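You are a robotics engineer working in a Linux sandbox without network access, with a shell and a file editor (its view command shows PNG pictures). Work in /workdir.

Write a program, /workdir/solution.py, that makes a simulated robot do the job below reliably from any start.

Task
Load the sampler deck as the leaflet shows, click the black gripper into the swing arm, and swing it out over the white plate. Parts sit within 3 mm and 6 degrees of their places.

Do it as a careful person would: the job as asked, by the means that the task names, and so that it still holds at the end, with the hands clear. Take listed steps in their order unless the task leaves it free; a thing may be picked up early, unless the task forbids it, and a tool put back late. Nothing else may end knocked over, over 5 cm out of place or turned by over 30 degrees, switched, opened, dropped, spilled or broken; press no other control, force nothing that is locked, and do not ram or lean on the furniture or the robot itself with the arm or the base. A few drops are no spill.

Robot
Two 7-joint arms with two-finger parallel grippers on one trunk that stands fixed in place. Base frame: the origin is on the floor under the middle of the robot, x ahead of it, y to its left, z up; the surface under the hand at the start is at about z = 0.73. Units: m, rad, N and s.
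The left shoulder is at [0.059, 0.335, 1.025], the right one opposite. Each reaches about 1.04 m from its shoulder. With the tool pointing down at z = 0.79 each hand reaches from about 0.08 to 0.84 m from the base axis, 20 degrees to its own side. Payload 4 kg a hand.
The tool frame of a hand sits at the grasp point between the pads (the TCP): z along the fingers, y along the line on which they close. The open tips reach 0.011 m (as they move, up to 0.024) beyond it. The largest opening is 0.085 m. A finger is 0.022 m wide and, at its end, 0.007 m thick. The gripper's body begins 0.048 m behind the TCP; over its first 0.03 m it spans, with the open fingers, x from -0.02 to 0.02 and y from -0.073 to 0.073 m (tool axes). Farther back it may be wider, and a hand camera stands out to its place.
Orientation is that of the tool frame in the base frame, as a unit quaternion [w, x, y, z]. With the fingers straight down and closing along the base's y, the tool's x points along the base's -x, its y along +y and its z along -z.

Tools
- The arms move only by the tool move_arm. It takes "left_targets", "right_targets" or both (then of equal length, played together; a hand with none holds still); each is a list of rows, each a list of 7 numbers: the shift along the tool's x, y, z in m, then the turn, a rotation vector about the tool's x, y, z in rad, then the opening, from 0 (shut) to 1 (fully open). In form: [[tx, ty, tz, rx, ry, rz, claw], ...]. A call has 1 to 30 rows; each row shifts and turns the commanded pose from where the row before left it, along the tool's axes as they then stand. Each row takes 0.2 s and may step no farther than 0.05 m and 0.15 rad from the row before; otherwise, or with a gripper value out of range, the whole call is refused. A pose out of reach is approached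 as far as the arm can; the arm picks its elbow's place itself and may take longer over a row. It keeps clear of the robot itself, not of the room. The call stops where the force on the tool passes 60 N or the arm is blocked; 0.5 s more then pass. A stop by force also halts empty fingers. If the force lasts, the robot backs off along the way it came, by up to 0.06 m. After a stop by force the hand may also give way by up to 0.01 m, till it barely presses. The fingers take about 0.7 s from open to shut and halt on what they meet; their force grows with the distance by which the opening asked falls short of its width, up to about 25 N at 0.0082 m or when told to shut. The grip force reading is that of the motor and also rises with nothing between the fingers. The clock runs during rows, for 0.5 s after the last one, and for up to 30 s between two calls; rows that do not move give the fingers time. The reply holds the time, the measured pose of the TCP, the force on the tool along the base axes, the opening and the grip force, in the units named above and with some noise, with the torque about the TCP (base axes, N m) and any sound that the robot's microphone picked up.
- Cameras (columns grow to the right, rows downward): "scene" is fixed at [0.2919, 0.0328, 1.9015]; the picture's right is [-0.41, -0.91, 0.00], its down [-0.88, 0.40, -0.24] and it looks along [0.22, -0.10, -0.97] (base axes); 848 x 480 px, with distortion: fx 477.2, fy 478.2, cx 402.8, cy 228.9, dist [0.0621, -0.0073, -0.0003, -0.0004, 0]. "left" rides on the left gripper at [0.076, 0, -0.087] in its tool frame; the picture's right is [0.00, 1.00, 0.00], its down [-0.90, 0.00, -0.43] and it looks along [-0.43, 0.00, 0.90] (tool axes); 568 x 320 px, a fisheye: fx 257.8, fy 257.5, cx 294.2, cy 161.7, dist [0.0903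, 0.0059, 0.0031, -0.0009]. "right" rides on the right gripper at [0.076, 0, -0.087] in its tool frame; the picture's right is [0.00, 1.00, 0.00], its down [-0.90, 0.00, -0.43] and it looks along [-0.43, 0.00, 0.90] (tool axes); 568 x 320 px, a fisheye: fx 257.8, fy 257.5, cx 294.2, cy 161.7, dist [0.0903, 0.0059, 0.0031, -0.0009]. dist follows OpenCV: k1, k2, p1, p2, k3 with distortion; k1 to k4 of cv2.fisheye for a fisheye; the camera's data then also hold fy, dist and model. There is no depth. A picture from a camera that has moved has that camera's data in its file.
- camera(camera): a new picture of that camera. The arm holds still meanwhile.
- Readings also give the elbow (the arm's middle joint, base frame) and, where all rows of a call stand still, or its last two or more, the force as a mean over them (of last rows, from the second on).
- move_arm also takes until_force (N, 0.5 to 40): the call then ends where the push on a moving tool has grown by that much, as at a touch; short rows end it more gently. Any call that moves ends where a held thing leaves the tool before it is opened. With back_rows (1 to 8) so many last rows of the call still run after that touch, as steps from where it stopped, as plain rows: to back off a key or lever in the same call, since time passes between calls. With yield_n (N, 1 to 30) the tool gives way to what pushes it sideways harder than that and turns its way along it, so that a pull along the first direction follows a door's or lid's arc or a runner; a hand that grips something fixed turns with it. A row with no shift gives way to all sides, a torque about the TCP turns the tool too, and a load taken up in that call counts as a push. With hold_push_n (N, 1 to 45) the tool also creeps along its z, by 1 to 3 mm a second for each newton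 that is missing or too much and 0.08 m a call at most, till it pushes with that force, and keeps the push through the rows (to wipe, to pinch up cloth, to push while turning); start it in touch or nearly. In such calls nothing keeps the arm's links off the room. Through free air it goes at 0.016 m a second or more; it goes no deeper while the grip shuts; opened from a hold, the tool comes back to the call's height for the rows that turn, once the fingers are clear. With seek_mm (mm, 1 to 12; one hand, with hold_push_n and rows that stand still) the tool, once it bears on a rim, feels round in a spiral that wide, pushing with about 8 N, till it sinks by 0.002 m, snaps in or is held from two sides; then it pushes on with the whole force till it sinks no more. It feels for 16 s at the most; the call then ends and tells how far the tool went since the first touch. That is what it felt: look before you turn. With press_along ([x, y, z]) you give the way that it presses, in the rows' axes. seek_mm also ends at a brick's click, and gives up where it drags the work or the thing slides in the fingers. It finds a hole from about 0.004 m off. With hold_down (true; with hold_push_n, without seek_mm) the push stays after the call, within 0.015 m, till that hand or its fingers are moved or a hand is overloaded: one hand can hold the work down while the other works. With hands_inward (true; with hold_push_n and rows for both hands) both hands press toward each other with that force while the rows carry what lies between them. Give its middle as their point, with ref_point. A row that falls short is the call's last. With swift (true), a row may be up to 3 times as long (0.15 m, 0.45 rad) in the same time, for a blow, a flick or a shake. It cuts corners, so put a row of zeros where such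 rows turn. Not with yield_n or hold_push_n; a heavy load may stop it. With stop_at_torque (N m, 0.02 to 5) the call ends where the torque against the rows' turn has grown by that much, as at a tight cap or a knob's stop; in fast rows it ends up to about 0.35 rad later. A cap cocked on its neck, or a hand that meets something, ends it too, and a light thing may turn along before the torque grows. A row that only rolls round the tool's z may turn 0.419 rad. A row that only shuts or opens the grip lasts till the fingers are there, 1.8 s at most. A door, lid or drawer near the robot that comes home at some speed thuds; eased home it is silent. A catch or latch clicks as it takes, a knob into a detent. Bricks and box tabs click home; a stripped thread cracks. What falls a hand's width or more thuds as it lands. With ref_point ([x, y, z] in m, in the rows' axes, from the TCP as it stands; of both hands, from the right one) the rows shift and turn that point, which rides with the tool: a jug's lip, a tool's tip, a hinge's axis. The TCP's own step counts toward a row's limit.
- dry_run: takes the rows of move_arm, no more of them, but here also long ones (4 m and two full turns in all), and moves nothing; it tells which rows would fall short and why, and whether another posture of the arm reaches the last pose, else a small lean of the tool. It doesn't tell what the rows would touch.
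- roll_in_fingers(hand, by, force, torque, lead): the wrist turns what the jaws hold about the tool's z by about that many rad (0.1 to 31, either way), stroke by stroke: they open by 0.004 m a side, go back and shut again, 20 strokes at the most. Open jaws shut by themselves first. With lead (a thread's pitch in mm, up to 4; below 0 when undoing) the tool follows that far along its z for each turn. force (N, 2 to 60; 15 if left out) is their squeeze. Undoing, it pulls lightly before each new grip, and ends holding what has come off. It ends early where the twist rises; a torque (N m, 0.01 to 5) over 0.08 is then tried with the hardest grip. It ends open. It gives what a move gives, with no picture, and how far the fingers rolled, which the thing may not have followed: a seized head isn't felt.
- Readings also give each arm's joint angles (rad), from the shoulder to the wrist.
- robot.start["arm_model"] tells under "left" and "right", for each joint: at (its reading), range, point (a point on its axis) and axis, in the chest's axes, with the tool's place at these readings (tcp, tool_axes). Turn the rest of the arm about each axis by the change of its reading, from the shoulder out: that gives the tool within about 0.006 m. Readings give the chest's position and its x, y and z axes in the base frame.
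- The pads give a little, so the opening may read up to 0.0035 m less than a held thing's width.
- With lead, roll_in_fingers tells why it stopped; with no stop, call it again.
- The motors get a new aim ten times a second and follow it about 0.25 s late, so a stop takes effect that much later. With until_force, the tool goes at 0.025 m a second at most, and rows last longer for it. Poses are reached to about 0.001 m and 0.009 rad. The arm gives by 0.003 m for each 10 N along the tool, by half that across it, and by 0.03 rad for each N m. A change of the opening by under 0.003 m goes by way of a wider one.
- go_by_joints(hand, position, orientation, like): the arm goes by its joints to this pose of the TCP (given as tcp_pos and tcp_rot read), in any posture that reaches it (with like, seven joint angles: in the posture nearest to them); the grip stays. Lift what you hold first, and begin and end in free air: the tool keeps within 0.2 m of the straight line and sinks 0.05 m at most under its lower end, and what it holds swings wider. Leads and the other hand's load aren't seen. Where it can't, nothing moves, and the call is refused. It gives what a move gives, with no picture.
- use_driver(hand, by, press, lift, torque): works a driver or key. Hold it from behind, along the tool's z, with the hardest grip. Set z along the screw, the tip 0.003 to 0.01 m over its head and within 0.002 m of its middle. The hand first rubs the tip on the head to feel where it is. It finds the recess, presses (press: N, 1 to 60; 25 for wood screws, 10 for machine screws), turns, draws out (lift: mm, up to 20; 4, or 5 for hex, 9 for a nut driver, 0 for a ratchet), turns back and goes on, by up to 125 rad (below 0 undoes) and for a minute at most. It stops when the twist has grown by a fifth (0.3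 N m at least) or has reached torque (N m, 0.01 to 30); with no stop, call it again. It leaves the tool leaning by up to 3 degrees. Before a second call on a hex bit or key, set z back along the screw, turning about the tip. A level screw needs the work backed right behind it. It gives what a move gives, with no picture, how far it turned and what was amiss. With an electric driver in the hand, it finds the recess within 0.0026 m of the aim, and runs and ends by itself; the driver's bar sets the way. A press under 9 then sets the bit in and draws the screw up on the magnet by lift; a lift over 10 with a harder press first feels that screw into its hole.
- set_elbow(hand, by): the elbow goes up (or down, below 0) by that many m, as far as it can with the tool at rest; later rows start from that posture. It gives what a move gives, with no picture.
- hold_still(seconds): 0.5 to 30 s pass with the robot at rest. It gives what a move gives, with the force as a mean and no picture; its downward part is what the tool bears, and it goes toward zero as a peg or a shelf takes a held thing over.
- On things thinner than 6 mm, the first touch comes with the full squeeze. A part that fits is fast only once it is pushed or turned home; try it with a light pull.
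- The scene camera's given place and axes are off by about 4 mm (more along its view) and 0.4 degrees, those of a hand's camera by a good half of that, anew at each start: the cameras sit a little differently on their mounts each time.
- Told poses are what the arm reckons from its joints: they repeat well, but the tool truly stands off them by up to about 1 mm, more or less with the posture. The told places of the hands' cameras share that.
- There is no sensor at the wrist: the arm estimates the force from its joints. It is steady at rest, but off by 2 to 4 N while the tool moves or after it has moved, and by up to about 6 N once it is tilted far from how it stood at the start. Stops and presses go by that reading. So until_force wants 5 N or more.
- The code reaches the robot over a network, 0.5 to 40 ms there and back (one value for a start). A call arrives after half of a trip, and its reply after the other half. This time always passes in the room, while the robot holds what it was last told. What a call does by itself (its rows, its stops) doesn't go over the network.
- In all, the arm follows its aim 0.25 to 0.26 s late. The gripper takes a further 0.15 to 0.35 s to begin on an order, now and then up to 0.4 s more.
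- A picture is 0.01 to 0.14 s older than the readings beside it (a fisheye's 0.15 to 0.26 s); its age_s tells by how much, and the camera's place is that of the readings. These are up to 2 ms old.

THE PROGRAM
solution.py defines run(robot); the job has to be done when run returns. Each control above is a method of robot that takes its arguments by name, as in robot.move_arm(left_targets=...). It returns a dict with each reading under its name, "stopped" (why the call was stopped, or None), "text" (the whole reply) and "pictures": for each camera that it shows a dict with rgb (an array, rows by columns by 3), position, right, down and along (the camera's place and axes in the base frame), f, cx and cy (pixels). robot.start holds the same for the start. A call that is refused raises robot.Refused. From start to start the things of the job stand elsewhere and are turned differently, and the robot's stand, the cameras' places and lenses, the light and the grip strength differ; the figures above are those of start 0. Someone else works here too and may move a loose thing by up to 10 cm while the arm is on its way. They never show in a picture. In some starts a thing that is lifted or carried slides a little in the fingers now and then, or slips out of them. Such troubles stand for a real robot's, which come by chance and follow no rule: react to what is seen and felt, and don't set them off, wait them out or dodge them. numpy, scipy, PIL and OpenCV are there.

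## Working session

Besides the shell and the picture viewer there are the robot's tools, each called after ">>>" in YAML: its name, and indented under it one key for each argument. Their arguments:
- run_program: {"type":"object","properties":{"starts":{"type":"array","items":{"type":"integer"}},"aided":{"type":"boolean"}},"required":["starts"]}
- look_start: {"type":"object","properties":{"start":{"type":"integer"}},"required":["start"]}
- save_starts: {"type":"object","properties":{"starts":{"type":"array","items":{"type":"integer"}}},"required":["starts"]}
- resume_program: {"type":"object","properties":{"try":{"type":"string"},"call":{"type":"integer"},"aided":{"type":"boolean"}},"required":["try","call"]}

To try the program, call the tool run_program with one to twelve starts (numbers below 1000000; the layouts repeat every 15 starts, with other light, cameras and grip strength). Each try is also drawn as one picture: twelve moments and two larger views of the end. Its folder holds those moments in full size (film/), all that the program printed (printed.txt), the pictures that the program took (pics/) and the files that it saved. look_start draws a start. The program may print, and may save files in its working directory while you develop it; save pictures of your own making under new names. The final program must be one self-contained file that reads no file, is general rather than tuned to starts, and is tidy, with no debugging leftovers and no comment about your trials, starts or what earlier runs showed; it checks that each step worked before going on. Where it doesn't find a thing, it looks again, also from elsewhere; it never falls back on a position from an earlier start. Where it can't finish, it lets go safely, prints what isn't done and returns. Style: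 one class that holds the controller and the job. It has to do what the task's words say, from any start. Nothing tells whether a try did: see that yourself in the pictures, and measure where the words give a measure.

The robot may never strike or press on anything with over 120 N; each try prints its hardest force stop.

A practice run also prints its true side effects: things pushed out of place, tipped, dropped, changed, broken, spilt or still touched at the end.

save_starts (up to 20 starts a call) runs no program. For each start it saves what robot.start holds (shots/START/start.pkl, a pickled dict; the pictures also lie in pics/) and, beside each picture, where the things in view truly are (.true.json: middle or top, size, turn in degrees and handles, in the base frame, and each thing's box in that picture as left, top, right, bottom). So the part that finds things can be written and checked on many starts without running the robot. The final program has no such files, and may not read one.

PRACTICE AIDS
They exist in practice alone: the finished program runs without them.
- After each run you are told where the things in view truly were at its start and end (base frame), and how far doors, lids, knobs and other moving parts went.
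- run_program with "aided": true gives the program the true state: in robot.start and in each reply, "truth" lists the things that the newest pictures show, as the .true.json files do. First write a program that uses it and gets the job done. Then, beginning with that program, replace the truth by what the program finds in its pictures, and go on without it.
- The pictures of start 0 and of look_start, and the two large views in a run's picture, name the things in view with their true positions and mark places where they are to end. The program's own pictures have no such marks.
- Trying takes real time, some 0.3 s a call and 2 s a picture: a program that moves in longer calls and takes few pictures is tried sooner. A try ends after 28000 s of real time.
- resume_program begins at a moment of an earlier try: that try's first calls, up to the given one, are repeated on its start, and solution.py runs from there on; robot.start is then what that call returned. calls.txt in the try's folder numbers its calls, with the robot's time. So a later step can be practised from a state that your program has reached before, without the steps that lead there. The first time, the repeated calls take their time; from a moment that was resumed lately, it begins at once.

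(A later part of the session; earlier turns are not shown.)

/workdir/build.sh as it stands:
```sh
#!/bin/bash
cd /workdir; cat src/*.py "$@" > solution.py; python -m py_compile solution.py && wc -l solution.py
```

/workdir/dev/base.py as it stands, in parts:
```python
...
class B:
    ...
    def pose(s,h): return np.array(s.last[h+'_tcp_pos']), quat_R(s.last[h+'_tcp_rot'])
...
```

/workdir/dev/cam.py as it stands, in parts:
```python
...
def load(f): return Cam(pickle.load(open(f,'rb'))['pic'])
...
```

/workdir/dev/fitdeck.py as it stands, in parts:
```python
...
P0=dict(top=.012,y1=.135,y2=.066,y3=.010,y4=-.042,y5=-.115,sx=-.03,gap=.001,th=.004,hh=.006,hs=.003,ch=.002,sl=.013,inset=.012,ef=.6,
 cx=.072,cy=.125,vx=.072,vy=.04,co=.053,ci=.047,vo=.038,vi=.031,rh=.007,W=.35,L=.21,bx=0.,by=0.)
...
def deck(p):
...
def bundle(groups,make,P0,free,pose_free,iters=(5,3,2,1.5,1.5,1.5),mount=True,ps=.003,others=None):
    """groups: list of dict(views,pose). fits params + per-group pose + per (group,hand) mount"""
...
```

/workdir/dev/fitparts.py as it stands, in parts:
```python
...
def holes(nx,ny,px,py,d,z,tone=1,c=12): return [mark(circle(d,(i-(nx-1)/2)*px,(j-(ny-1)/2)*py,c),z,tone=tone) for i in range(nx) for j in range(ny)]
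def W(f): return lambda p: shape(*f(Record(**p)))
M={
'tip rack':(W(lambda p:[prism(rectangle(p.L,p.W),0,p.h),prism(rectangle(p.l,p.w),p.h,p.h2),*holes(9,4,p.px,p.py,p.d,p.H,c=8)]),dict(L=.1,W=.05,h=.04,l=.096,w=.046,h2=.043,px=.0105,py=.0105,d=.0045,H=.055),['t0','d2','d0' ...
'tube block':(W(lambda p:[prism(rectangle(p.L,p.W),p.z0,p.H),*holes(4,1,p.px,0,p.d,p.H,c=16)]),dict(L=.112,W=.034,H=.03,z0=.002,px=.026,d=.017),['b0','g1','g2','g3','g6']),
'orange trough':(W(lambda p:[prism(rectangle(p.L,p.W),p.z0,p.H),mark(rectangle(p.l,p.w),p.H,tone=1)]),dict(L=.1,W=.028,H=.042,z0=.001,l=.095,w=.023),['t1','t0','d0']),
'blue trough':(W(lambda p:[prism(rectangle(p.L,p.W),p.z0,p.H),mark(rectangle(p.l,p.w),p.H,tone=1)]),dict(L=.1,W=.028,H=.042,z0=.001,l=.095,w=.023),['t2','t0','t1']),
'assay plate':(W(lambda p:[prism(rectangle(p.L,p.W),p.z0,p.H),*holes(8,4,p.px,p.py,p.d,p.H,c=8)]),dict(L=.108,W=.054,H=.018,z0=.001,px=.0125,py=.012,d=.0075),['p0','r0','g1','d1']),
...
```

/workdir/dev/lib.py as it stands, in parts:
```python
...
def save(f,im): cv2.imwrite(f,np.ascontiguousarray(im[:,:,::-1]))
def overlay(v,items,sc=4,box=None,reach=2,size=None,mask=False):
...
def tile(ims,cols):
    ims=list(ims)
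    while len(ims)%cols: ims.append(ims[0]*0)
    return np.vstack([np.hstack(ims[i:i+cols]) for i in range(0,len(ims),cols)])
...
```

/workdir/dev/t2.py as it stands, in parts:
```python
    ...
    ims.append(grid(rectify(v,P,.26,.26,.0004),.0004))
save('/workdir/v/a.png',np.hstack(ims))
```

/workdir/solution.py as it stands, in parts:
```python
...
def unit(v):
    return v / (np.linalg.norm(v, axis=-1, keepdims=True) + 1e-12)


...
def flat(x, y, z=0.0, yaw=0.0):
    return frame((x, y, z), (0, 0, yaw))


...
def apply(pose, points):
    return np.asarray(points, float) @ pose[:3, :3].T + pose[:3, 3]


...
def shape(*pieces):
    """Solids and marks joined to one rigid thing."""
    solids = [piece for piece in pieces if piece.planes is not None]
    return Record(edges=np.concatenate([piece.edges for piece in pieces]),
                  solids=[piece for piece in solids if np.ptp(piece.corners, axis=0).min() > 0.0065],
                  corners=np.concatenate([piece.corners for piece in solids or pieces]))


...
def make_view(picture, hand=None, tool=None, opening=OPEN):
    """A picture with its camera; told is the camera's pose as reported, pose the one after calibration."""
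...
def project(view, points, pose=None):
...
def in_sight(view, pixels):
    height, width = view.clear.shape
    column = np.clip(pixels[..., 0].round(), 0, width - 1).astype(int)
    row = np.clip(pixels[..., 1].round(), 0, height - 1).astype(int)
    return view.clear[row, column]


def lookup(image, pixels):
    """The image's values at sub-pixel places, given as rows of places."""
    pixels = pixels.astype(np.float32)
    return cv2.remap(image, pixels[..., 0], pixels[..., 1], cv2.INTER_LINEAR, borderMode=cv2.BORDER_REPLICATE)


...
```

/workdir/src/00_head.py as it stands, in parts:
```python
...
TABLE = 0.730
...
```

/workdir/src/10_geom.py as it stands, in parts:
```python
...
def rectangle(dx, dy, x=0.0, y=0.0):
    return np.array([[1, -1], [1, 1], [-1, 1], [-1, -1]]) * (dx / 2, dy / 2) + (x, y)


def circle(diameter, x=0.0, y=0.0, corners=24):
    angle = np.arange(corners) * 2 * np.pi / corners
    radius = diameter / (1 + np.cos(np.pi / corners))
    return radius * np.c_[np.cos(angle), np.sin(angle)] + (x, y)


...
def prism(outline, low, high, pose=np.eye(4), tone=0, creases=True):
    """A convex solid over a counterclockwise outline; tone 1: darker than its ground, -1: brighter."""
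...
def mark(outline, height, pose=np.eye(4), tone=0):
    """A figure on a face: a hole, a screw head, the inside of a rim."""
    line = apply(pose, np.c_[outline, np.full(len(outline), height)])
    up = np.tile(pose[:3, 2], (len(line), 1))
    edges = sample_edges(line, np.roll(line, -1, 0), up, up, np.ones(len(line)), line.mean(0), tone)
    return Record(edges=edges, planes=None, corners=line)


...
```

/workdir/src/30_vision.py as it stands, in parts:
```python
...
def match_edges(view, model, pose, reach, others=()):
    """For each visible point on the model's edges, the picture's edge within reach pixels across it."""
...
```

>>> run_program:
  starts: [23,24,25,26,27,28,29]
  aided: true

```text
start 23: the program ran to its end; ended at 73 s after 43 calls; force stops 0; side effects: none; picture: runs/011_start23/film.png
truly, at the start (base frame, m): tip rack middle [0.723, 0.379, 0.757], turned -101.0 degrees; tube block middle [0.459, 0.171, 0.745], turned -7.0 degrees; blue trough middle [0.392, 0.007, 0.751], turned -113.0 degrees; orange trough middle [0.533, 0.298, 0.751], turned 147.0 degrees; assay plate middle [0.548, -0.398, 0.739], turned -119.0 degrees; plate cover middle [0.619, -0.292, 0.741], turned -79.0 degrees; dye vial middle [0.699, -0.377, 0.761], turned 149.0 degrees; waste cup middle [0.871, -0.341, 0.757], turned 152.0 degrees; red cryo tube middle [0.318, 0.217, 0.762], turned -137.0 degrees; yellow cryo tube middle [0.714, -0.081, 0.762], turned -178.0 degrees; green cryo tube middle [0.882, 0.231, 0.762], turned 98.0 degrees; purple cryo tube middle [0.651, 0.152, 0.762], turned 7.0 degrees; plate gripper middle [0.391, -0.169, 0.782], turned 36.0 degrees; swing arm middle [0.655, -0.2, 0.849], turned to 0.0 degrees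 (shut 0.0, open 90.0); cryo tube stand middle [0.74, 0.225, 0.742], turned -90.0 degrees; roller middle [0.495, -0.501, 0.742], turned -90.0 degrees
truly, at the end (base frame, m): tip rack middle [0.723, 0.379, 0.757], turned -101.0 degrees; tube block middle [0.459, 0.171, 0.745], turned -7.0 degrees; blue trough middle [0.392, 0.007, 0.751], turned -113.0 degrees; orange trough middle [0.533, 0.298, 0.751], turned 147.0 degrees; assay plate middle [0.548, -0.398, 0.739], turned -119.0 degrees; plate cover middle [0.619, -0.292, 0.741], turned -79.0 degrees; dye vial middle [0.699, -0.377, 0.761], turned 149.0 degrees; waste cup middle [0.871, -0.341, 0.757], turned 152.0 degrees; red cryo tube middle [0.318, 0.217, 0.762], turned -137.0 degrees; yellow cryo tube middle [0.714, -0.081, 0.762], turned -178.0 degrees; green cryo tube middle [0.882, 0.231, 0.762], turned 98.0 degrees; purple cryo tube middle [0.651, 0.152, 0.762], turned 7.0 degrees; plate gripper middle [0.391, -0.169, 0.782], turned 36.0 degrees; blue fitting middle [0.361, 0.518, 0.736], turned 0.0 degrees; yellow fitting middle [0.324, 0.53, 0.736], turned 0.0 degrees; white fitting middle [0.287, 0.518, 0.736], turned 0.0 degrees
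truly, parts that move: swing arm turns from 0 (shut) to 90 (open) degrees: 0 at the start, 0 to 0 on the way, 0 at the end
[-0.0005  0.0008] -0.0008

start 24: the program ran to its end; ended at 78 s after 44 calls; force stops 0; side effects: none; picture: runs/011_start24/film.png
truly, at the start (base frame, m): tip rack middle [0.368, 0.121, 0.757], turned -71.0 degrees; tube block middle [0.616, 0.373, 0.745], turned 177.0 degrees; blue trough middle [0.448, 0.299, 0.751], turned 19.0 degrees; orange trough middle [0.786, 0.457, 0.751], turned 138.0 degrees; assay plate middle [0.583, -0.295, 0.739], turned -74.0 degrees; plate cover middle [0.647, -0.199, 0.741], turned -85.0 degrees; dye vial middle [0.367, -0.298, 0.761], turned 27.0 degrees; waste cup middle [0.824, -0.259, 0.757], turned -82.0 degrees; red cryo tube middle [0.696, 0.14, 0.762], turned 127.0 degrees; yellow cryo tube middle [0.528, 0.281, 0.762], turned 143.0 degrees; green cryo tube middle [0.859, 0.286, 0.762], turned 169.0 degrees; purple cryo tube middle [0.634, 0.233, 0.762], turned 41.0 degrees; plate gripper middle [0.38, -0.122, 0.782], turned -73.0 degrees; swing arm middle [0.655, -0.1, 0.849], turned to 0.0 degrees (shut 0.0, open 90.0); roller middle [0.495, -0.401, 0.742], turned -90.0 degrees; cryo tube stand middle [0.74, 0.325, 0.742], turned -90.0 degrees
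truly, at the end (base frame, m): tip rack middle [0.368, 0.121, 0.757], turned -71.0 degrees; tube block middle [0.616, 0.373, 0.745], turned 177.0 degrees; blue trough middle [0.448, 0.299, 0.751], turned 19.0 degrees; orange trough middle [0.786, 0.457, 0.751], turned 138.0 degrees; assay plate middle [0.583, -0.295, 0.739], turned -74.0 degrees; plate cover middle [0.647, -0.199, 0.741], turned -85.0 degrees; dye vial middle [0.367, -0.298, 0.761], turned 27.0 degrees; waste cup middle [0.824, -0.259, 0.757], turned -82.0 degrees; red cryo tube middle [0.696, 0.14, 0.762], turned 127.0 degrees; yellow cryo tube middle [0.528, 0.281, 0.762], turned 143.0 degrees; green cryo tube middle [0.859, 0.286, 0.762], turned 169.0 degrees; purple cryo tube middle [0.634, 0.233, 0.762], turned 41.0 degrees; plate gripper middle [0.38, -0.122, 0.782], turned -73.0 degrees; blue fitting middle [0.361, 0.618, 0.736], turned 0.0 degrees; yellow fitting middle [0.324, 0.63, 0.736], turned 0.0 degrees; white fitting middle [0.287, 0.618, 0.736], turned 0.0 degrees
truly, parts that move: swing arm turns from 0 (shut) to 90 (open) degrees: 0 at the start, 0 to 0 on the way, 0 at the end
[0.0002 0.0012] 0.0017

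start 25: the program ran to its end; ended at 69 s after 41 calls; force stops 0; side effects: none; picture: runs/011_start25/film.png
truly, at the start (base frame, m): tip rack middle [0.5, 0.181, 0.757], turned 40.0 degrees; tube block middle [0.407, -0.03, 0.745], turned -2.0 degrees; blue trough middle [0.752, 0.263, 0.751], turned 89.0 degrees; orange trough middle [0.603, 0.103, 0.751], turned -178.0 degrees; assay plate middle [0.752, -0.493, 0.739], turned -105.0 degrees; plate cover middle [0.901, -0.474, 0.741], turned 10.0 degrees; dye vial middle [0.521, -0.49, 0.761], turned -151.0 degrees; waste cup middle [0.689, -0.39, 0.757], turned -14.0 degrees; red cryo tube middle [0.479, -0.062, 0.762], turned -52.0 degrees; yellow cryo tube middle [0.965, 0.161, 0.762], turned -171.0 degrees; green cryo tube middle [0.717, 0.204, 0.762], turned -75.0 degrees; purple cryo tube middle [0.759, 0.154, 0.762], turned 122.0 degrees; plate gripper middle [0.47, -0.143, 0.782], turned 105.0 degrees; blue fitting middle [0.461, 0.418, 0.736], turned 0.0 degrees; green fitting middle [0.498, 0.43, 0.736], turned 0.0 degrees; yellow fitting middle [0.424, 0.43, 0.736], turned 0.0 degrees
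truly, at the end (base frame, m): tip rack middle [0.5, 0.181, 0.757], turned 40.0 degrees; tube block middle [0.407, -0.03, 0.745], turned -2.0 degrees; blue trough middle [0.752, 0.263, 0.751], turned 89.0 degrees; orange trough middle [0.603, 0.103, 0.751], turned -178.0 degrees; assay plate middle [0.752, -0.493, 0.739], turned -105.0 degrees; plate cover middle [0.901, -0.474, 0.741], turned 10.0 degrees; dye vial middle [0.521, -0.49, 0.761], turned -151.0 degrees; waste cup middle [0.689, -0.39, 0.757], turned -14.0 degrees; red cryo tube middle [0.479, -0.062, 0.762], turned -52.0 degrees; yellow cryo tube middle [0.965, 0.161, 0.762], turned -171.0 degrees; green cryo tube middle [0.717, 0.204, 0.762], turned -75.0 degrees; purple cryo tube middle [0.759, 0.154, 0.762], turned 122.0 degrees; plate gripper middle [0.47, -0.143, 0.782], turned 105.0 degrees; red fitting middle [0.35, 0.43, 0.736], turned 0.0 degrees; white fitting middle [0.387, 0.418, 0.736], turned 0.0 degrees; yellow fitting middle [0.424, 0.43, 0.736], turned 0.0 degrees
truly, parts that move: swing arm turns from 0 (shut) to 90 (open) degrees: 0 at the start, 0 to 0 on the way, 0 at the end
[ 0.0001 -0.0002] -0.0001

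start 26: the program ran to its end; ended at 75 s after 44 calls; force stops 0; side effects: none; picture: runs/011_start26/film.png
truly, at the start (base frame, m): tip rack middle [0.623, 0.186, 0.757], turned -41.0 degrees; tube block middle [0.491, 0.152, 0.745], turned -87.0 degrees; blue trough middle [0.291, -0.05, 0.751], turned 1.0 degrees; orange trough middle [0.551, 0.321, 0.751], turned -99.0 degrees; assay plate middle [0.393, -0.173, 0.739], turned -6.0 degrees; plate cover middle [0.567, -0.372, 0.741], turned -96.0 degrees; dye vial middle [0.871, -0.453, 0.761], turned -68.0 degrees; waste cup middle [0.746, -0.532, 0.757], turned 160.0 degrees; red cryo tube middle [0.813, 0.17, 0.762], turned 152.0 degrees; yellow cryo tube middle [0.708, -0.101, 0.762], turned -106.0 degrees; green cryo tube middle [0.806, 0.248, 0.762], turned -3.0 degrees; purple cryo tube middle [0.714, -0.051, 0.762], turned -123.0 degrees; plate gripper middle [0.646, -0.46, 0.782], turned -94.0 degrees; swing arm middle [0.655, -0.25, 0.849], turned to 0.0 degrees (shut 0.0, open 90.0)
truly, at the end (base frame, m): tip rack middle [0.623, 0.186, 0.757], turned -41.0 degrees; tube block middle [0.491, 0.152, 0.745], turned -87.0 degrees; blue trough middle [0.291, -0.05, 0.751], turned 1.0 degrees; orange trough middle [0.551, 0.321, 0.751], turned -99.0 degrees; assay plate middle [0.393, -0.173, 0.739], turned -6.0 degrees; plate cover middle [0.567, -0.372, 0.741], turned -96.0 degrees; dye vial middle [0.871, -0.453, 0.761], turned -68.0 degrees; waste cup middle [0.746, -0.532, 0.757], turned 160.0 degrees; red cryo tube middle [0.813, 0.17, 0.762], turned 152.0 degrees; yellow cryo tube middle [0.708, -0.101, 0.762], turned -106.0 degrees; green cryo tube middle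 [0.806, 0.248, 0.762], turned -3.0 degrees; purple cryo tube middle [0.714, -0.051, 0.762], turned -123.0 degrees; plate gripper middle [0.646, -0.46, 0.782], turned -94.0 degrees; yellow fitting middle [0.324, 0.48, 0.736], turned 0.0 degrees; blue fitting middle [0.361, 0.468, 0.736], turned 0.0 degrees; green fitting middle [0.398, 0.48, 0.736], turned 0.0 degrees
truly, parts that move: swing arm turns from 0 (shut) to 90 (open) degrees: 0 at the start, 0 to 0 on the way, 0 at the end
[0.0001 0.001 ] 0.0007

start 27: the program ran to its end; ended at 75 s after 44 calls; force stops 0; side effects: none; picture: runs/011_start27/film.png
truly, at the start (base frame, m): tip rack middle [0.37, 0.151, 0.757], turned 28.0 degrees; tube block middle [0.363, -0.05, 0.745], turned 38.0 degrees; blue trough middle [0.558, 0.055, 0.751], turned -93.0 degrees; orange trough middle [0.54, 0.221, 0.751], turned -108.0 degrees; assay plate middle [0.39, -0.263, 0.739], turned 110.0 degrees; plate cover middle [0.635, -0.412, 0.741], turned -97.0 degrees; dye vial middle [0.728, -0.292, 0.761], turned 32.0 degrees; waste cup middle [0.755, -0.524, 0.757], turned 32.0 degrees; red cryo tube middle [0.648, 0.221, 0.762], turned -179.0 degrees; yellow cryo tube middle [0.721, 0.269, 0.762], turned 141.0 degrees; green cryo tube middle [0.464, 0.111, 0.762], turned 174.0 degrees; purple cryo tube middle [0.681, 0.084, 0.762], turned 138.0 degrees; plate gripper middle [0.597, -0.518, 0.782], turned -139.0 degrees; swing arm middle [0.655, -0.3, 0.849], turned to 0.0 degrees (shut 0.0, open 90.0); deck leaflet middle [0.869, -0.219, 0.863], turned -91.0 degrees; blue fitting middle [0.361, 0.418, 0.736], turned 0.0 degrees
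truly, at the end (base frame, m): tip rack middle [0.37, 0.151, 0.757], turned 28.0 degrees; tube block middle [0.363, -0.05, 0.745], turned 38.0 degrees; blue trough middle [0.558, 0.055, 0.751], turned -93.0 degrees; orange trough middle [0.54, 0.221, 0.751], turned -108.0 degrees; assay plate middle [0.39, -0.263, 0.739], turned 110.0 degrees; plate cover middle [0.635, -0.412, 0.741], turned -97.0 degrees; dye vial middle [0.728, -0.292, 0.761], turned 32.0 degrees; waste cup middle [0.755, -0.524, 0.757], turned 32.0 degrees; red cryo tube middle [0.648, 0.221, 0.762], turned -179.0 degrees; yellow cryo tube middle [0.721, 0.269, 0.762], turned 141.0 degrees; green cryo tube middle [0.464, 0.111, 0.762], turned 174.0 degrees; purple cryo tube middle [0.681, 0.084, 0.762], turned 138.0 degrees; plate gripper middle [0.597, -0.518, 0.782], turned -139.0 degrees; yellow fitting middle [0.324, 0.43, 0.736], turned 0.0 degrees; green fitting middle [0.398, 0.43, 0.736], turned 0.0 degrees; blue fitting middle [0.361, 0.418, 0.736], turned 0.0 degrees
truly, parts that move: swing arm turns from 0 (shut) to 90 (open) degrees: 0 at the start, 0 to 0 on the way, 0 at the end
[0.0002 0.0002] 0.0001

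start 28: the program ran to its end; ended at 74 s after 44 calls; force stops 0; side effects: none; picture: runs/011_start28/film.png
truly, at the start (base frame, m): tip rack middle [0.417, 0.267, 0.757], turned -141.0 degrees; tube block middle [0.373, -0.079, 0.745], turned -36.0 degrees; blue trough middle [0.392, 0.14, 0.751], turned 125.0 degrees; orange trough middle [0.742, 0.365, 0.751], turned 57.0 degrees; assay plate middle [0.387, -0.344, 0.739], turned 100.0 degrees; plate cover middle [0.568, -0.385, 0.741], turned -107.0 degrees; dye vial middle [0.552, -0.294, 0.761], turned -40.0 degrees; waste cup middle [0.835, -0.378, 0.757], turned -91.0 degrees; red cryo tube middle [0.594, 0.242, 0.762], turned 149.0 degrees; yellow cryo tube middle [0.545, 0.279, 0.762], turned 96.0 degrees; green cryo tube middle [0.55, 0.169, 0.762], turned 162.0 degrees; purple cryo tube middle [0.856, 0.217, 0.762], turned -124.0 degrees; plate gripper middle [0.46, -0.211, 0.782], turned 49.0 degrees; swing arm middle [0.655, -0.2, 0.849], turned to 0.0 degrees (shut 0.0, open 90.0); deck leaflet middle [0.849, -0.078, 0.863], turned -85.0 degrees; roller middle [0.495, -0.501, 0.742], turned -90.0 degrees
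truly, at the end (base frame, m): tip rack middle [0.417, 0.267, 0.757], turned -141.0 degrees; tube block middle [0.373, -0.079, 0.745], turned -36.0 degrees; blue trough middle [0.392, 0.14, 0.751], turned 125.0 degrees; orange trough middle [0.742, 0.365, 0.751], turned 57.0 degrees; assay plate middle [0.387, -0.344, 0.739], turned 100.0 degrees; plate cover middle [0.568, -0.385, 0.741], turned -107.0 degrees; dye vial middle [0.552, -0.294, 0.761], turned -40.0 degrees; waste cup middle [0.835, -0.378, 0.757], turned -91.0 degrees; red cryo tube middle [0.594, 0.242, 0.762], turned 149.0 degrees; yellow cryo tube middle [0.545, 0.279, 0.762], turned 96.0 degrees; green cryo tube middle [0.55, 0.169, 0.762], turned 162.0 degrees; purple cryo tube middle [0.856, 0.217, 0.762], turned -124.0 degrees; plate gripper middle [0.46, -0.211, 0.782], turned 49.0 degrees; blue fitting middle [0.361, 0.518, 0.736], turned 0.0 degrees; yellow fitting middle [0.324, 0.53, 0.736], turned 0.0 degrees; green fitting middle [0.398, 0.53, 0.736], turned 0.0 degrees
truly, parts that move: swing arm turns from 0 (shut) to 90 (open) degrees: 0 at the start, 0 to 0 on the way, 0 at the end
[0.0011 0.0005] 0.0004

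start 29: the program ran to its end; ended at 78 s after 44 calls; force stops 0; side effects: none; picture: runs/011_start29/film.png
truly, at the start (base frame, m): tip rack middle [0.543, 0.124, 0.757], turned 95.0 degrees; tube block middle [0.373, 0.007, 0.745], turned -169.0 degrees; blue trough middle [0.632, 0.287, 0.751], turned -122.0 degrees; orange trough middle [0.363, 0.232, 0.751], turned 74.0 degrees; assay plate middle [0.528, -0.501, 0.739], turned -137.0 degrees; plate cover middle [0.591, -0.39, 0.741], turned -86.0 degrees; dye vial middle [0.717, -0.313, 0.761], turned 160.0 degrees; waste cup middle [0.715, -0.496, 0.757], turned -168.0 degrees; red cryo tube middle [0.3, 0.031, 0.762], turned 140.0 degrees; yellow cryo tube middle [0.629, 0.15, 0.762], turned 3.0 degrees; green cryo tube middle [0.516, 0.222, 0.762], turned 167.0 degrees; purple cryo tube middle [0.439, -0.06, 0.762], turned -172.0 degrees; plate gripper middle [0.383, -0.147, 0.782], turned 109.0 degrees; swing arm middle [0.655, -0.3, 0.849], turned to 0.0 degrees (shut 0.0, open 90.0); deck leaflet middle [0.851, -0.18, 0.863], turned -91.0 degrees; blue fitting middle [0.361, 0.418, 0.736], turned 0.0 degrees
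truly, at the end (base frame, m): tip rack middle [0.543, 0.124, 0.757], turned 95.0 degrees; tube block middle [0.373, 0.007, 0.745], turned -169.0 degrees; blue trough middle [0.632, 0.287, 0.751], turned -122.0 degrees; orange trough middle [0.363, 0.232, 0.751], turned 74.0 degrees; assay plate middle [0.528, -0.501, 0.739], turned -137.0 degrees; plate cover middle [0.591, -0.39, 0.741], turned -86.0 degrees; dye vial middle [0.717, -0.313, 0.761], turned 160.0 degrees; waste cup middle [0.715, -0.496, 0.757], turned -168.0 degrees; red cryo tube middle [0.3, 0.031, 0.762], turned 140.0 degrees; yellow cryo tube middle [0.629, 0.15, 0.762], turned 3.0 degrees; green cryo tube middle [0.516, 0.222, 0.762], turned 167.0 degrees; purple cryo tube middle [0.439, -0.06, 0.762], turned -172.0 degrees; plate gripper middle [0.383, -0.147, 0.782], turned 109.0 degrees; yellow fitting middle [0.324, 0.43, 0.736], turned 0.0 degrees; blue fitting middle [0.361, 0.418, 0.736], turned 0.0 degrees; green fitting middle [0.398, 0.43, 0.736], turned 0.0 degrees
truly, parts that move: swing arm turns from 0 (shut) to 90 (open) degrees: 0 at the start, 0 to 0 on the way, 0 at the end
[-0.      0.0001] 0.0016
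```

```bash
cd /workdir; mkdir -p set; for s in 0 1 2 3 4 5 6 7; do cp runs/010_start$s/set.pkl set/$s.pkl; done; for s in 23 24 25 26 27 28 29; do cp runs/011_start$s/set.pkl set/$((s-15)).pkl; done
cat >> dev/lib.py <<'E'
def loadset(s):
    d=pickle.load(open(f'/workdir/set/{s}.pkl','rb')); V=[]
    for i,(p,h,tool,op) in enumerate(d['rec']):
        v=make_view(p,h,tool,op); v.pose=v.told@d['mount'][h]; v.name=f'{s}/{i}'; V.append(v)
    return Record(views=V,truth=d['truth'],deck=d['deck'],mount=d['mount'],s=s)
def mosaic(V,T,w,h,res):
    u=(np.arange(int(round(w/res)))+.5)*res-w/2; t=h/2-(np.arange(int(round(h/res)))+.5)*res
    P=apply(T,np.stack([*np.meshgrid(u,t),np.zeros((len(t),len(u)))],-1)); best=np.zeros(P.shape[:2]); im=np.zeros(P.shape,np.uint8)
    for v in V:
        uv=project(v,P); q=unit(v.pose[:3,3]-P)[...,2]*in_sight(v,uv); m=q>best; best[m]=q[m]; im[m]=lookup(v.rgb,uv)[m]
    return im
E
cd dev; cat > t4.py <<'E'
from lib import *
ims=[]
for s in (0,5,7,10,12,14):
    d=loadset(s); im=mosaic(d.views[:16],d.deck@flat(0.05,0.03,0,-np.pi/2),1.5,.9,.0018)
    for y in np.arange(-.7,.8,.1):
        c=int((.75-(y-.03))/.0018); cv2.line(im,(c,0),(c,12),(255,255,0),1); cv2.putText(im,'%.1f'%y,(c-12,24),0,.4,(255,255,0),1)
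    for x in np.arange(-.3,.45,.1):
        r=int((.45-(x-.05))/.0018); cv2.line(im,(0,r),(12,r),(255,255,0),1); cv2.putText(im,'%.1f'%x,(14,r+4),0,.4,(255,255,0),1)
    ims.append(im)
save('/workdir/v/a.png',tile(ims,2))
E
python t4.py
```

```text
(no output)
```

View /workdir/v/a.png

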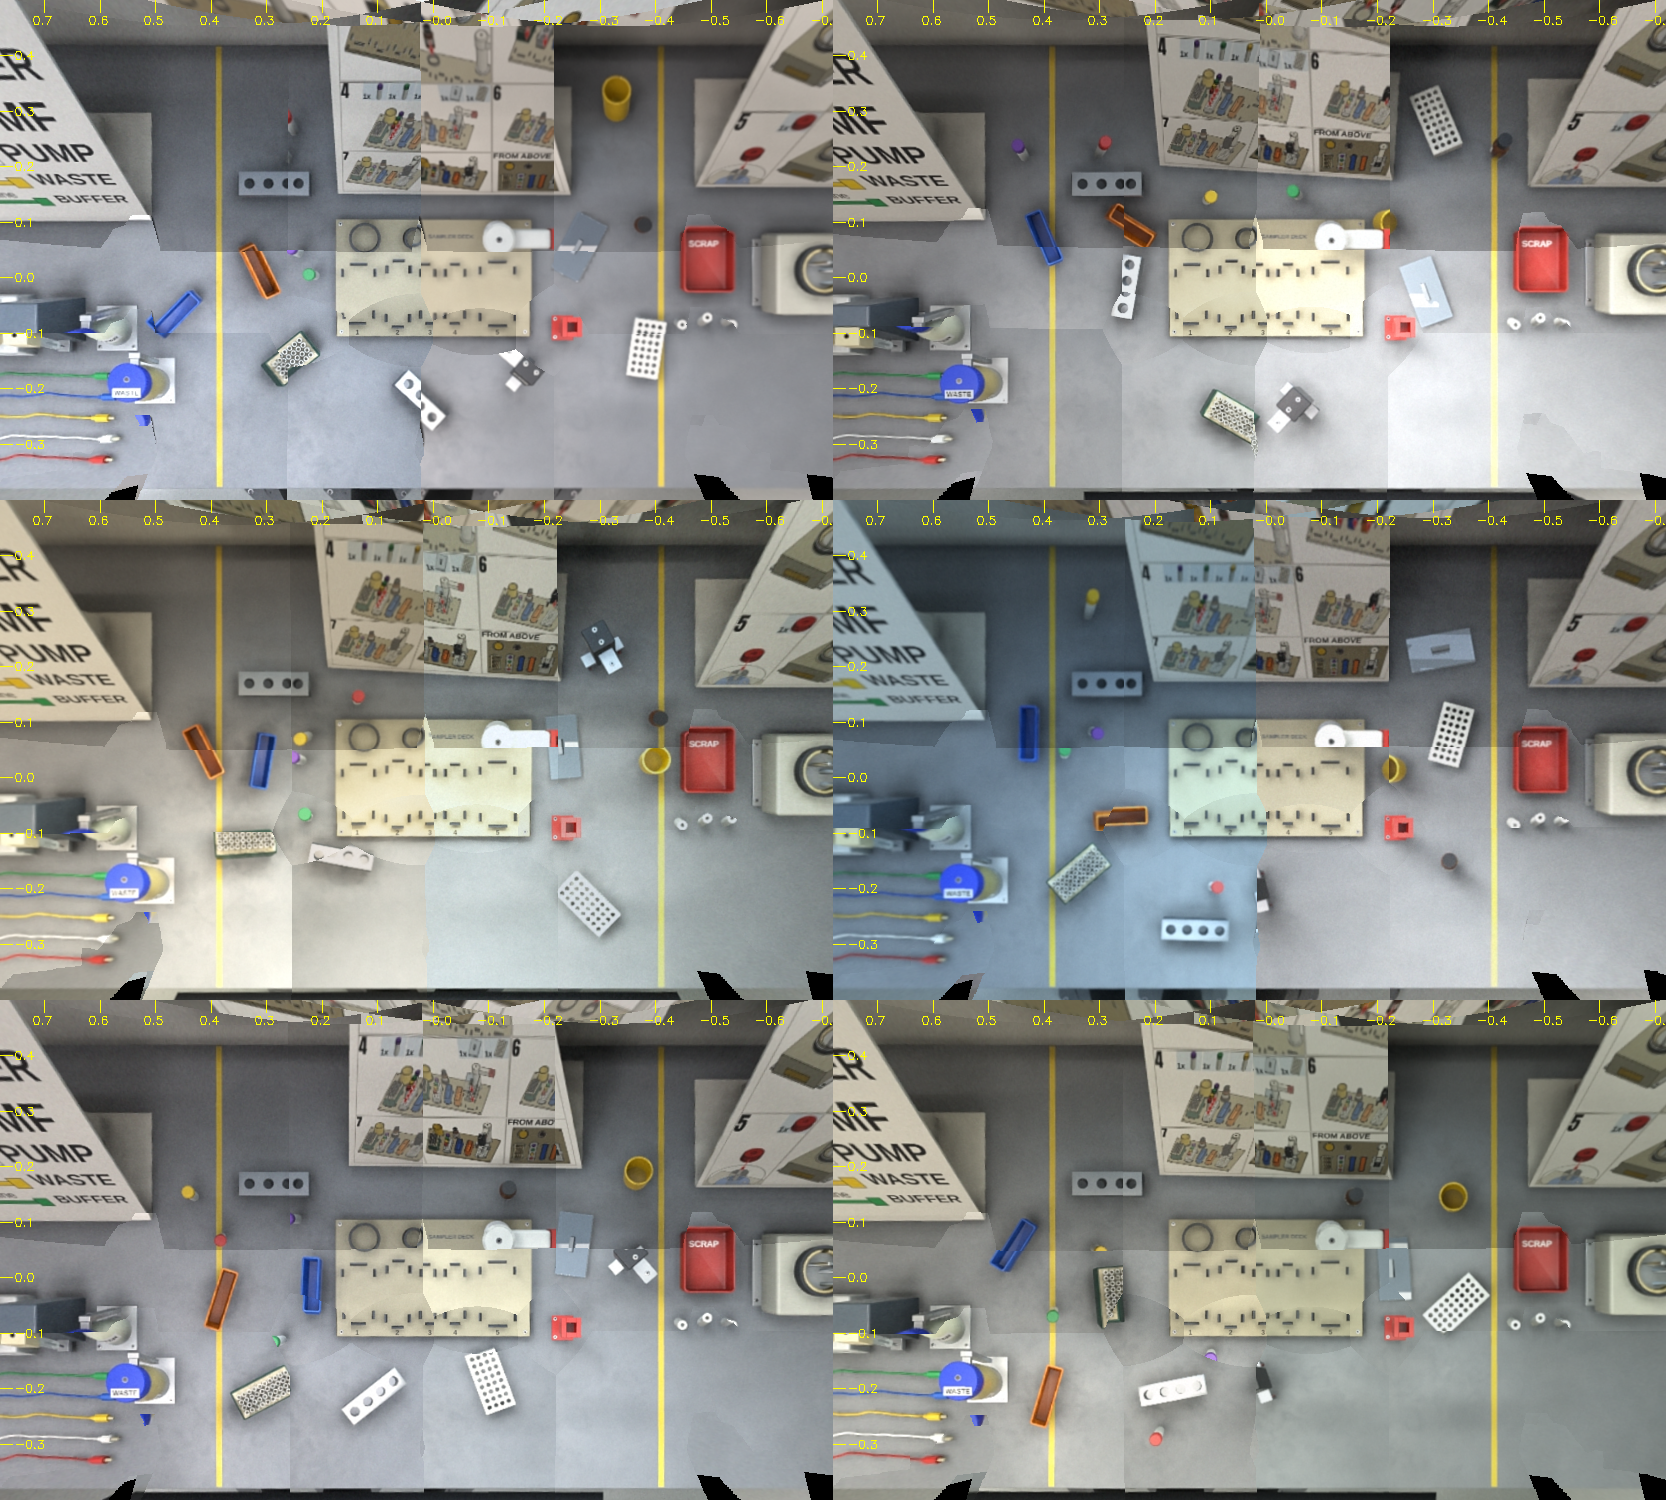

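```bash
cd /workdir/dev; cat > fit2.py <<'E'
from fitdeck import *
from fitparts import M,W,holes
SETS={s:loadset(s) for s in range(15)}
def truepose(n,d):
    D=d.deck
    if n=='swing arm': return D@flat(.08,-.115,0,-np.pi/2)
    if n=='dock': return D@flat(-.085,-.235)
    t=d.truth[n]; a=np.radians(t['yaw'])
    if n=='plate gripper': return flat(*t['centre'][:2],TABLE,a)@flat(-.016,0)
    return flat(*t['centre'][:2],TABLE,a+np.pi/2)
M['tip rack']=(W(lambda p:[prism(rectangle(p.L,p.W),0,p.h),prism(rectangle(p.l,p.w),p.h,p.h2),*holes(9,4,p.px,p.py,p.d,p.H,c=8)]),dict(L=.1,W=.05,h=.04,l=.096,w=.046,h2=.043,px=.0105,py=.0105,d=.0045,H=.055),0)
def fit(n,make=None,P=None,far=.36):
    if make is None: make,P,_=M[n]
    G=[]
    for s,d in SETS.items():
        pose=truepose(n,d); V=[v for v in d.views if np.linalg.norm(v.pose[:3,3]-pose[:3,3])<far and match_edges(v,make(P),pose,2)]
        if V: G.append(dict(views=V,pose=pose,p0=pose,s=s))
    print(n,end=' ')
    P=bundle(G,make,P,list(P),[0,1]+([] if 'cryo' in n or n in('dye vial','waste cup') else [5]),(3,2.5,2,1.5,1.5),mount=False)
    d=np.array([(inverse(g['p0'])@g['pose'])[:2,3] for g in G]); print('   pose off',d.mean(0)*1000,d.std(0)*1000)
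    C=sorted([(np.linalg.norm(v.pose[:3,3]-g['pose'][:3,3])/len(match_edges(v,make(P),g['pose'],2).index),i,j) for i,g in enumerate(G) for j,v in enumerate(g['views']) if match_edges(v,make(P),g['pose'],2)])
    return [overlay(G[i]['views'][j],[(make(P),G[i]['pose'])],size=400) for _,i,j in C[:8]]
if __name__=='__main__':
    G=[dict(views=d.views[:16],pose=d.deck) for d in SETS.values()]
    bundle(G,deck,P0,[k for k in P0 if k not in('bx','by','ci','vi','ch','hs')],[0,1,5],(3,2,1.5,1.5),mount=False)
    ims=[]
    for n in M:
        r=fit(n)
        if n in('tip rack','plate cover','dock','swing arm'): ims+=r[:2]
        if n=='plate gripper': ims+=r[:4]
    save('/workdir/v/a.png',tile(ims,4))
E
time python fit2.py
```

```text
rms 0.414 138291 {'top': 12.2, 'y1': 135.0, 'y2': 66.0, 'y3': 10.0, 'y4': -42.0, 'y5': -115.0, 'sx': -30.0, 'gap': 0.9, 'th': 4.0, 'hh': 5.6, 'sl': 12.7, 'inset': 12.0, 'ef': 577.2, 'cx': 72.1, 'cy': 125.1, 'vx': 72.2, 'vy': 40.1, 'co': 52.9, 'vo': 37.0, 'rh': 6.8, 'W': 349.1, 'L': 209.6}
tip rack rms 0.641 12413 {'L': 98.9, 'W': 48.6, 'h': 40.0, 'l': 95.0, 'w': 44.8, 'h2': 42.5, 'px': 10.3, 'py': 9.1, 'd': 3.5, 'H': 54.8}
   pose off [-0.0714  0.0713] [0.4856 0.3932]
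tube block rms 0.414 5821 {'L': 111.7, 'W': 34.0, 'H': 30.2, 'z0': 0.5, 'px': 27.0, 'd': 15.7}
   pose off [ 0.056  -0.2255] [0.4399 0.473 ]
orange trough rms 0.465 2845 {'L': 98.7, 'W': 27.9, 'H': 42.1, 'z0': 2.7, 'l': 93.4, 'w': 21.7}
   pose off [-0.0178  0.2392] [0.4635 0.6748]
blue trough rms 0.516 3501 {'L': 97.8, 'W': 27.5, 'H': 41.9, 'z0': 2.1, 'l': 94.1, 'w': 22.1}
   pose off [0.1237 0.0214] [0.7878 0.6793]
assay plate rms 0.397 13200 {'L': 108.6, 'W': 54.6, 'H': 17.5, 'z0': 1.6, 'px': 12.5, 'py': 11.5, 'd': 6.5}
   pose off [ 0.1303 -0.2545] [0.5753 0.7839]
plate cover rms 0.521 9982 {'L': 113.4, 'W': 59.2, 'H': 20.4, 'h': 8.9, 'l': 30.5, 'w': 7.2}
   pose off [0.0838 0.1036] [0.6404 0.5331]
dye vial rms 0.56 3218 {'D': 26.1, 'h': 40.6, 'd': 21.1, 'h2': 48.2, 'H': 61.3}
   pose off [-0.2536 -0.2307] [0.7627 0.62  ]
waste cup rms 0.47 1290 {'D': 44.3, 'H': 54.6, 'd': 37.4}
   pose off [0.0789 0.4487] [0.4883 0.8471]
green cryo tube rms 0.532 1116 {'D': 16.0, 'h': 54.0, 'd': 18.2, 'H': 64.5}
   pose off [-0.2868  0.0467] [0.6631 0.5711]
plate gripper rms 0.636 9869 {'bx': 32.5, 'by': 32.3, 'z0': 35.2, 'H': 104.1, 'tl': 47.1, 'tw': 21.7, 't0': 80.6, 't1': 87.5, 'pw': 11.6, 'pc': 36.0, 'p0': 65.1, 'jw': 20.0, 'jl': 68.3, 'j0': 24.4, 'j1': 33.7, 'sd': 7.1, 'sx': 9.0}
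   pose off [0.8131 0.1412] [0.4569 0.695 ]
swing arm rms 0.574 11668 {'D': 34.1, 'D2': 38.4, 'h0': 106.0, 'h1': 134.4, 'bw': 21.9, 'b0': 108.8, 'b1': 128.1, 'sl': 25.9, 'sw': 24.5, 'sx': 73.5, 's0': 106.8, 's1': 130.0, 'hl': 12.0, 'hw': 12.0, 'hx': 74.3}
   pose off [-0.3008  0.0167] [0.2872 0.2478]
dock rms 0.664 6502 {'a': 36.3, 'a2': 43.8, 'b': 17.3, 's0': 66.7, 's1': 95.0, 'sl': 23.6, 'hl': 15.3}
   pose off [-0.9864 -0.101 ] [0.1593 0.1866]
real	0m33.775s
user	0m35.972s
sys	0m0.973s
```

View /workdir/v/a.png

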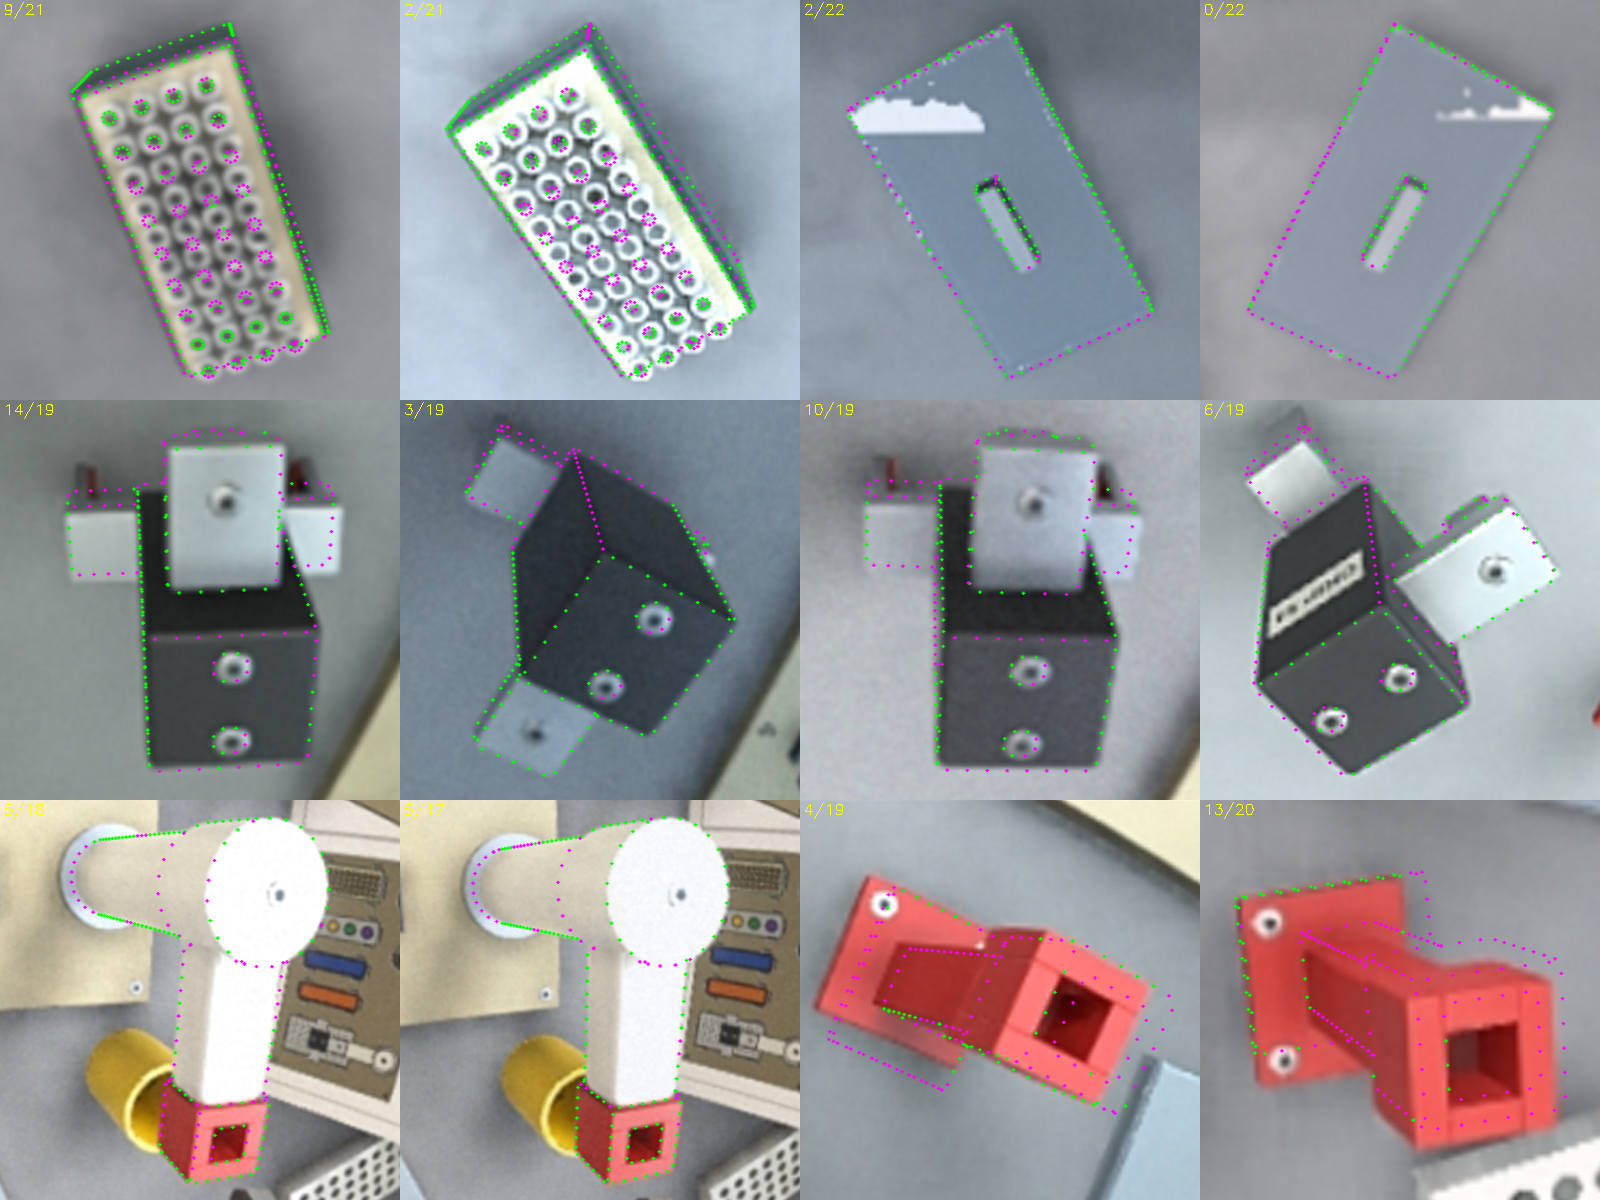

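```bash
cd /workdir/dev; cat > t5.py <<'E'
import fit2
from fit2 import *
for n,t in SETS[0].truth.items():
    if n in M or n in('deck leaflet','cryo tube stand'): print({k:v for k,v in t.items() if k not in('box','boxes','centre','yaw')})
tp=fit2.truepose
fit2.truepose=lambda n,d: d.deck@flat(-.09,-.24) if n=='dock' else tp(n,d)
ims=fit('tip rack',W(lambda p:[prism(rectangle(p.L,p.W),0,p.h),prism(rectangle(p.l,p.w),p.h,p.h2),*holes(10,4,p.px,p.py,p.d,p.H,c=8)]),dict(L=.1,W=.05,h=.04,l=.096,w=.046,h2=.043,px=.0092,py=.0092,d=.004,H=.055))[:2]
ims+=fit('dock',M['dock'][0],dict(a=.04,a2=.04,b=.018,s0=.07,s1=.095,sl=.025,hl=.013))[:2]
ims+=fit('plate gripper',W(lambda p:[prism(rectangle(p.bx,p.by),p.z0,p.H),prism(rectangle(p.tl-.016,p.tw,(p.tl+.016)/2),p.t0,p.t1),prism(rectangle(p.pw,p.pw,p.pc),p.p0,p.t0),
   prism(rectangle(p.jw,p.jl),p.j0,p.j1),*[prism(rectangle(p.fw,p.ft,0,s*p.fy),0,p.j0) for s in(1,-1)],mark(circle(p.sd,p.sx,0,8),p.H,tone=-1),mark(circle(p.sd,-p.sx,0,8),p.H,tone=-1)]),
   dict(bx=.032,by=.032,z0=.031,H=.104,tl=.047,tw=.022,t0=.082,t1=.088,pw=.011,pc=.036,p0=.066,jw=.02,jl=.07,j0=.024,j1=.03,sd=.006,sx=.009,fw=.018,ft=.004,fy=.033))[:4]
for f,n in (('004_start0/g2','plate gripper'),('005_start0/h3','plate gripper'),('004_start0/c0','plate cover'),('004_start0/g4','plate gripper')):
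    v=cal(f'/workdir/runs/{f}.pkl',0); c=project(v,SETS[0].truth[n]['centre']); r=.075*258/np.linalg.norm(v.pose[:3,3]-SETS[0].truth[n]['centre']); sc=200/r
    ims.append(cv2.warpAffine(v.rgb,np.float32([[sc,0,200-c[0]*sc],[0,sc,200-c[1]*sc]]),(400,400),flags=cv2.INTER_CUBIC))
save('/workdir/v/a.png',tile(ims,4))
E
time python t5.py
```

```text
{'name': 'tip rack', 'size': [0.05, 0.1, 0.055], 'tilt': 0, 'foot_top_z': [0.73, 0.785]}
{'name': 'tube block', 'size': [0.034, 0.112, 0.03], 'tilt': 0, 'foot_top_z': [0.73, 0.76]}
{'name': 'blue trough', 'size': [0.028, 0.1, 0.042], 'tilt': 0, 'foot_top_z': [0.73, 0.772]}
{'name': 'orange trough', 'size': [0.028, 0.1, 0.042], 'tilt': 0, 'foot_top_z': [0.73, 0.772]}
{'name': 'assay plate', 'size': [0.054, 0.108, 0.018], 'tilt': 0, 'foot_top_z': [0.73, 0.748]}
{'name': 'plate cover', 'size': [0.059, 0.113, 0.022], 'tilt': 0, 'foot_top_z': [0.73, 0.752]}
{'name': 'waste cup', 'size': [0.044, 0.044, 0.055], 'tilt': 0, 'foot_top_z': [0.73, 0.785]}
{'name': 'green cryo tube', 'size': [0.018, 0.018, 0.065], 'tilt': 0, 'foot_top_z': [0.73, 0.795]}
{'name': 'plate gripper', 'size': [0.064, 0.07, 0.104], 'tilt': 0, 'foot_top_z': [0.73, 0.834]}
{'name': 'swing arm', 'handles': [[0.705, -0.217, 0.848]], 'moves': 'turns', 'axis': [0.0, 0.0, -1.0], 'pivot': [0.705, -0.175, 0.86], 'now': 0.0, 'shut_open': [0.0, 90.0]}
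{'name': 'cryo tube stand', 'size': [0.132, 0.04, 0.024], 'tilt': 0, 'foot_top_z': [0.73, 0.754]}
{'name': 'deck leaflet', 'size': [0.42, 0.193, 0.265], 'tilt': 0, 'foot_top_z': [0.73, 0.995]}
{'name': 'dye vial', 'size': [0.028, 0.028, 0.062], 'tilt': 0, 'foot_top_z': [0.73, 0.792]}
tip rack rms 0.48 15412 {'L': 98.6, 'W': 48.7, 'h': 40.2, 'l': 94.7, 'w': 44.8, 'h2': 42.6, 'px': 9.0, 'py': 9.0, 'd': 3.2, 'H': 54.9}
   pose off [-0.0685  0.0985] [0.6337 0.3871]
dock rms 0.621 7186 {'a': 43.6, 'a2': 38.3, 'b': 17.8, 's0': 67.9, 's1': 92.9, 'sl': 24.4, 'hl': 12.0}
   pose off [-0.0892  0.3448] [0.2219 0.3352]
plate gripper rms 0.641 11863 {'bx': 32.5, 'by': 32.4, 'z0': 36.7, 'H': 104.0, 'tl': 47.0, 'tw': 21.8, 't0': 80.9, 't1': 87.5, 'pw': 11.5, 'pc': 35.9, 'p0': 65.1, 'jw': 19.9, 'jl': 68.3, 'j0': 24.0, 'j1': 33.7, 'sd': 7.0, 'sx': 9.0, 'fw': 14.0, 'ft': 3.3, 'fy': 32.1}
   pose off [0.8356 0.1136] [0.4435 0.6237]
real	0m11.367s
user	0m10.538s
sys	0m0.852s
```

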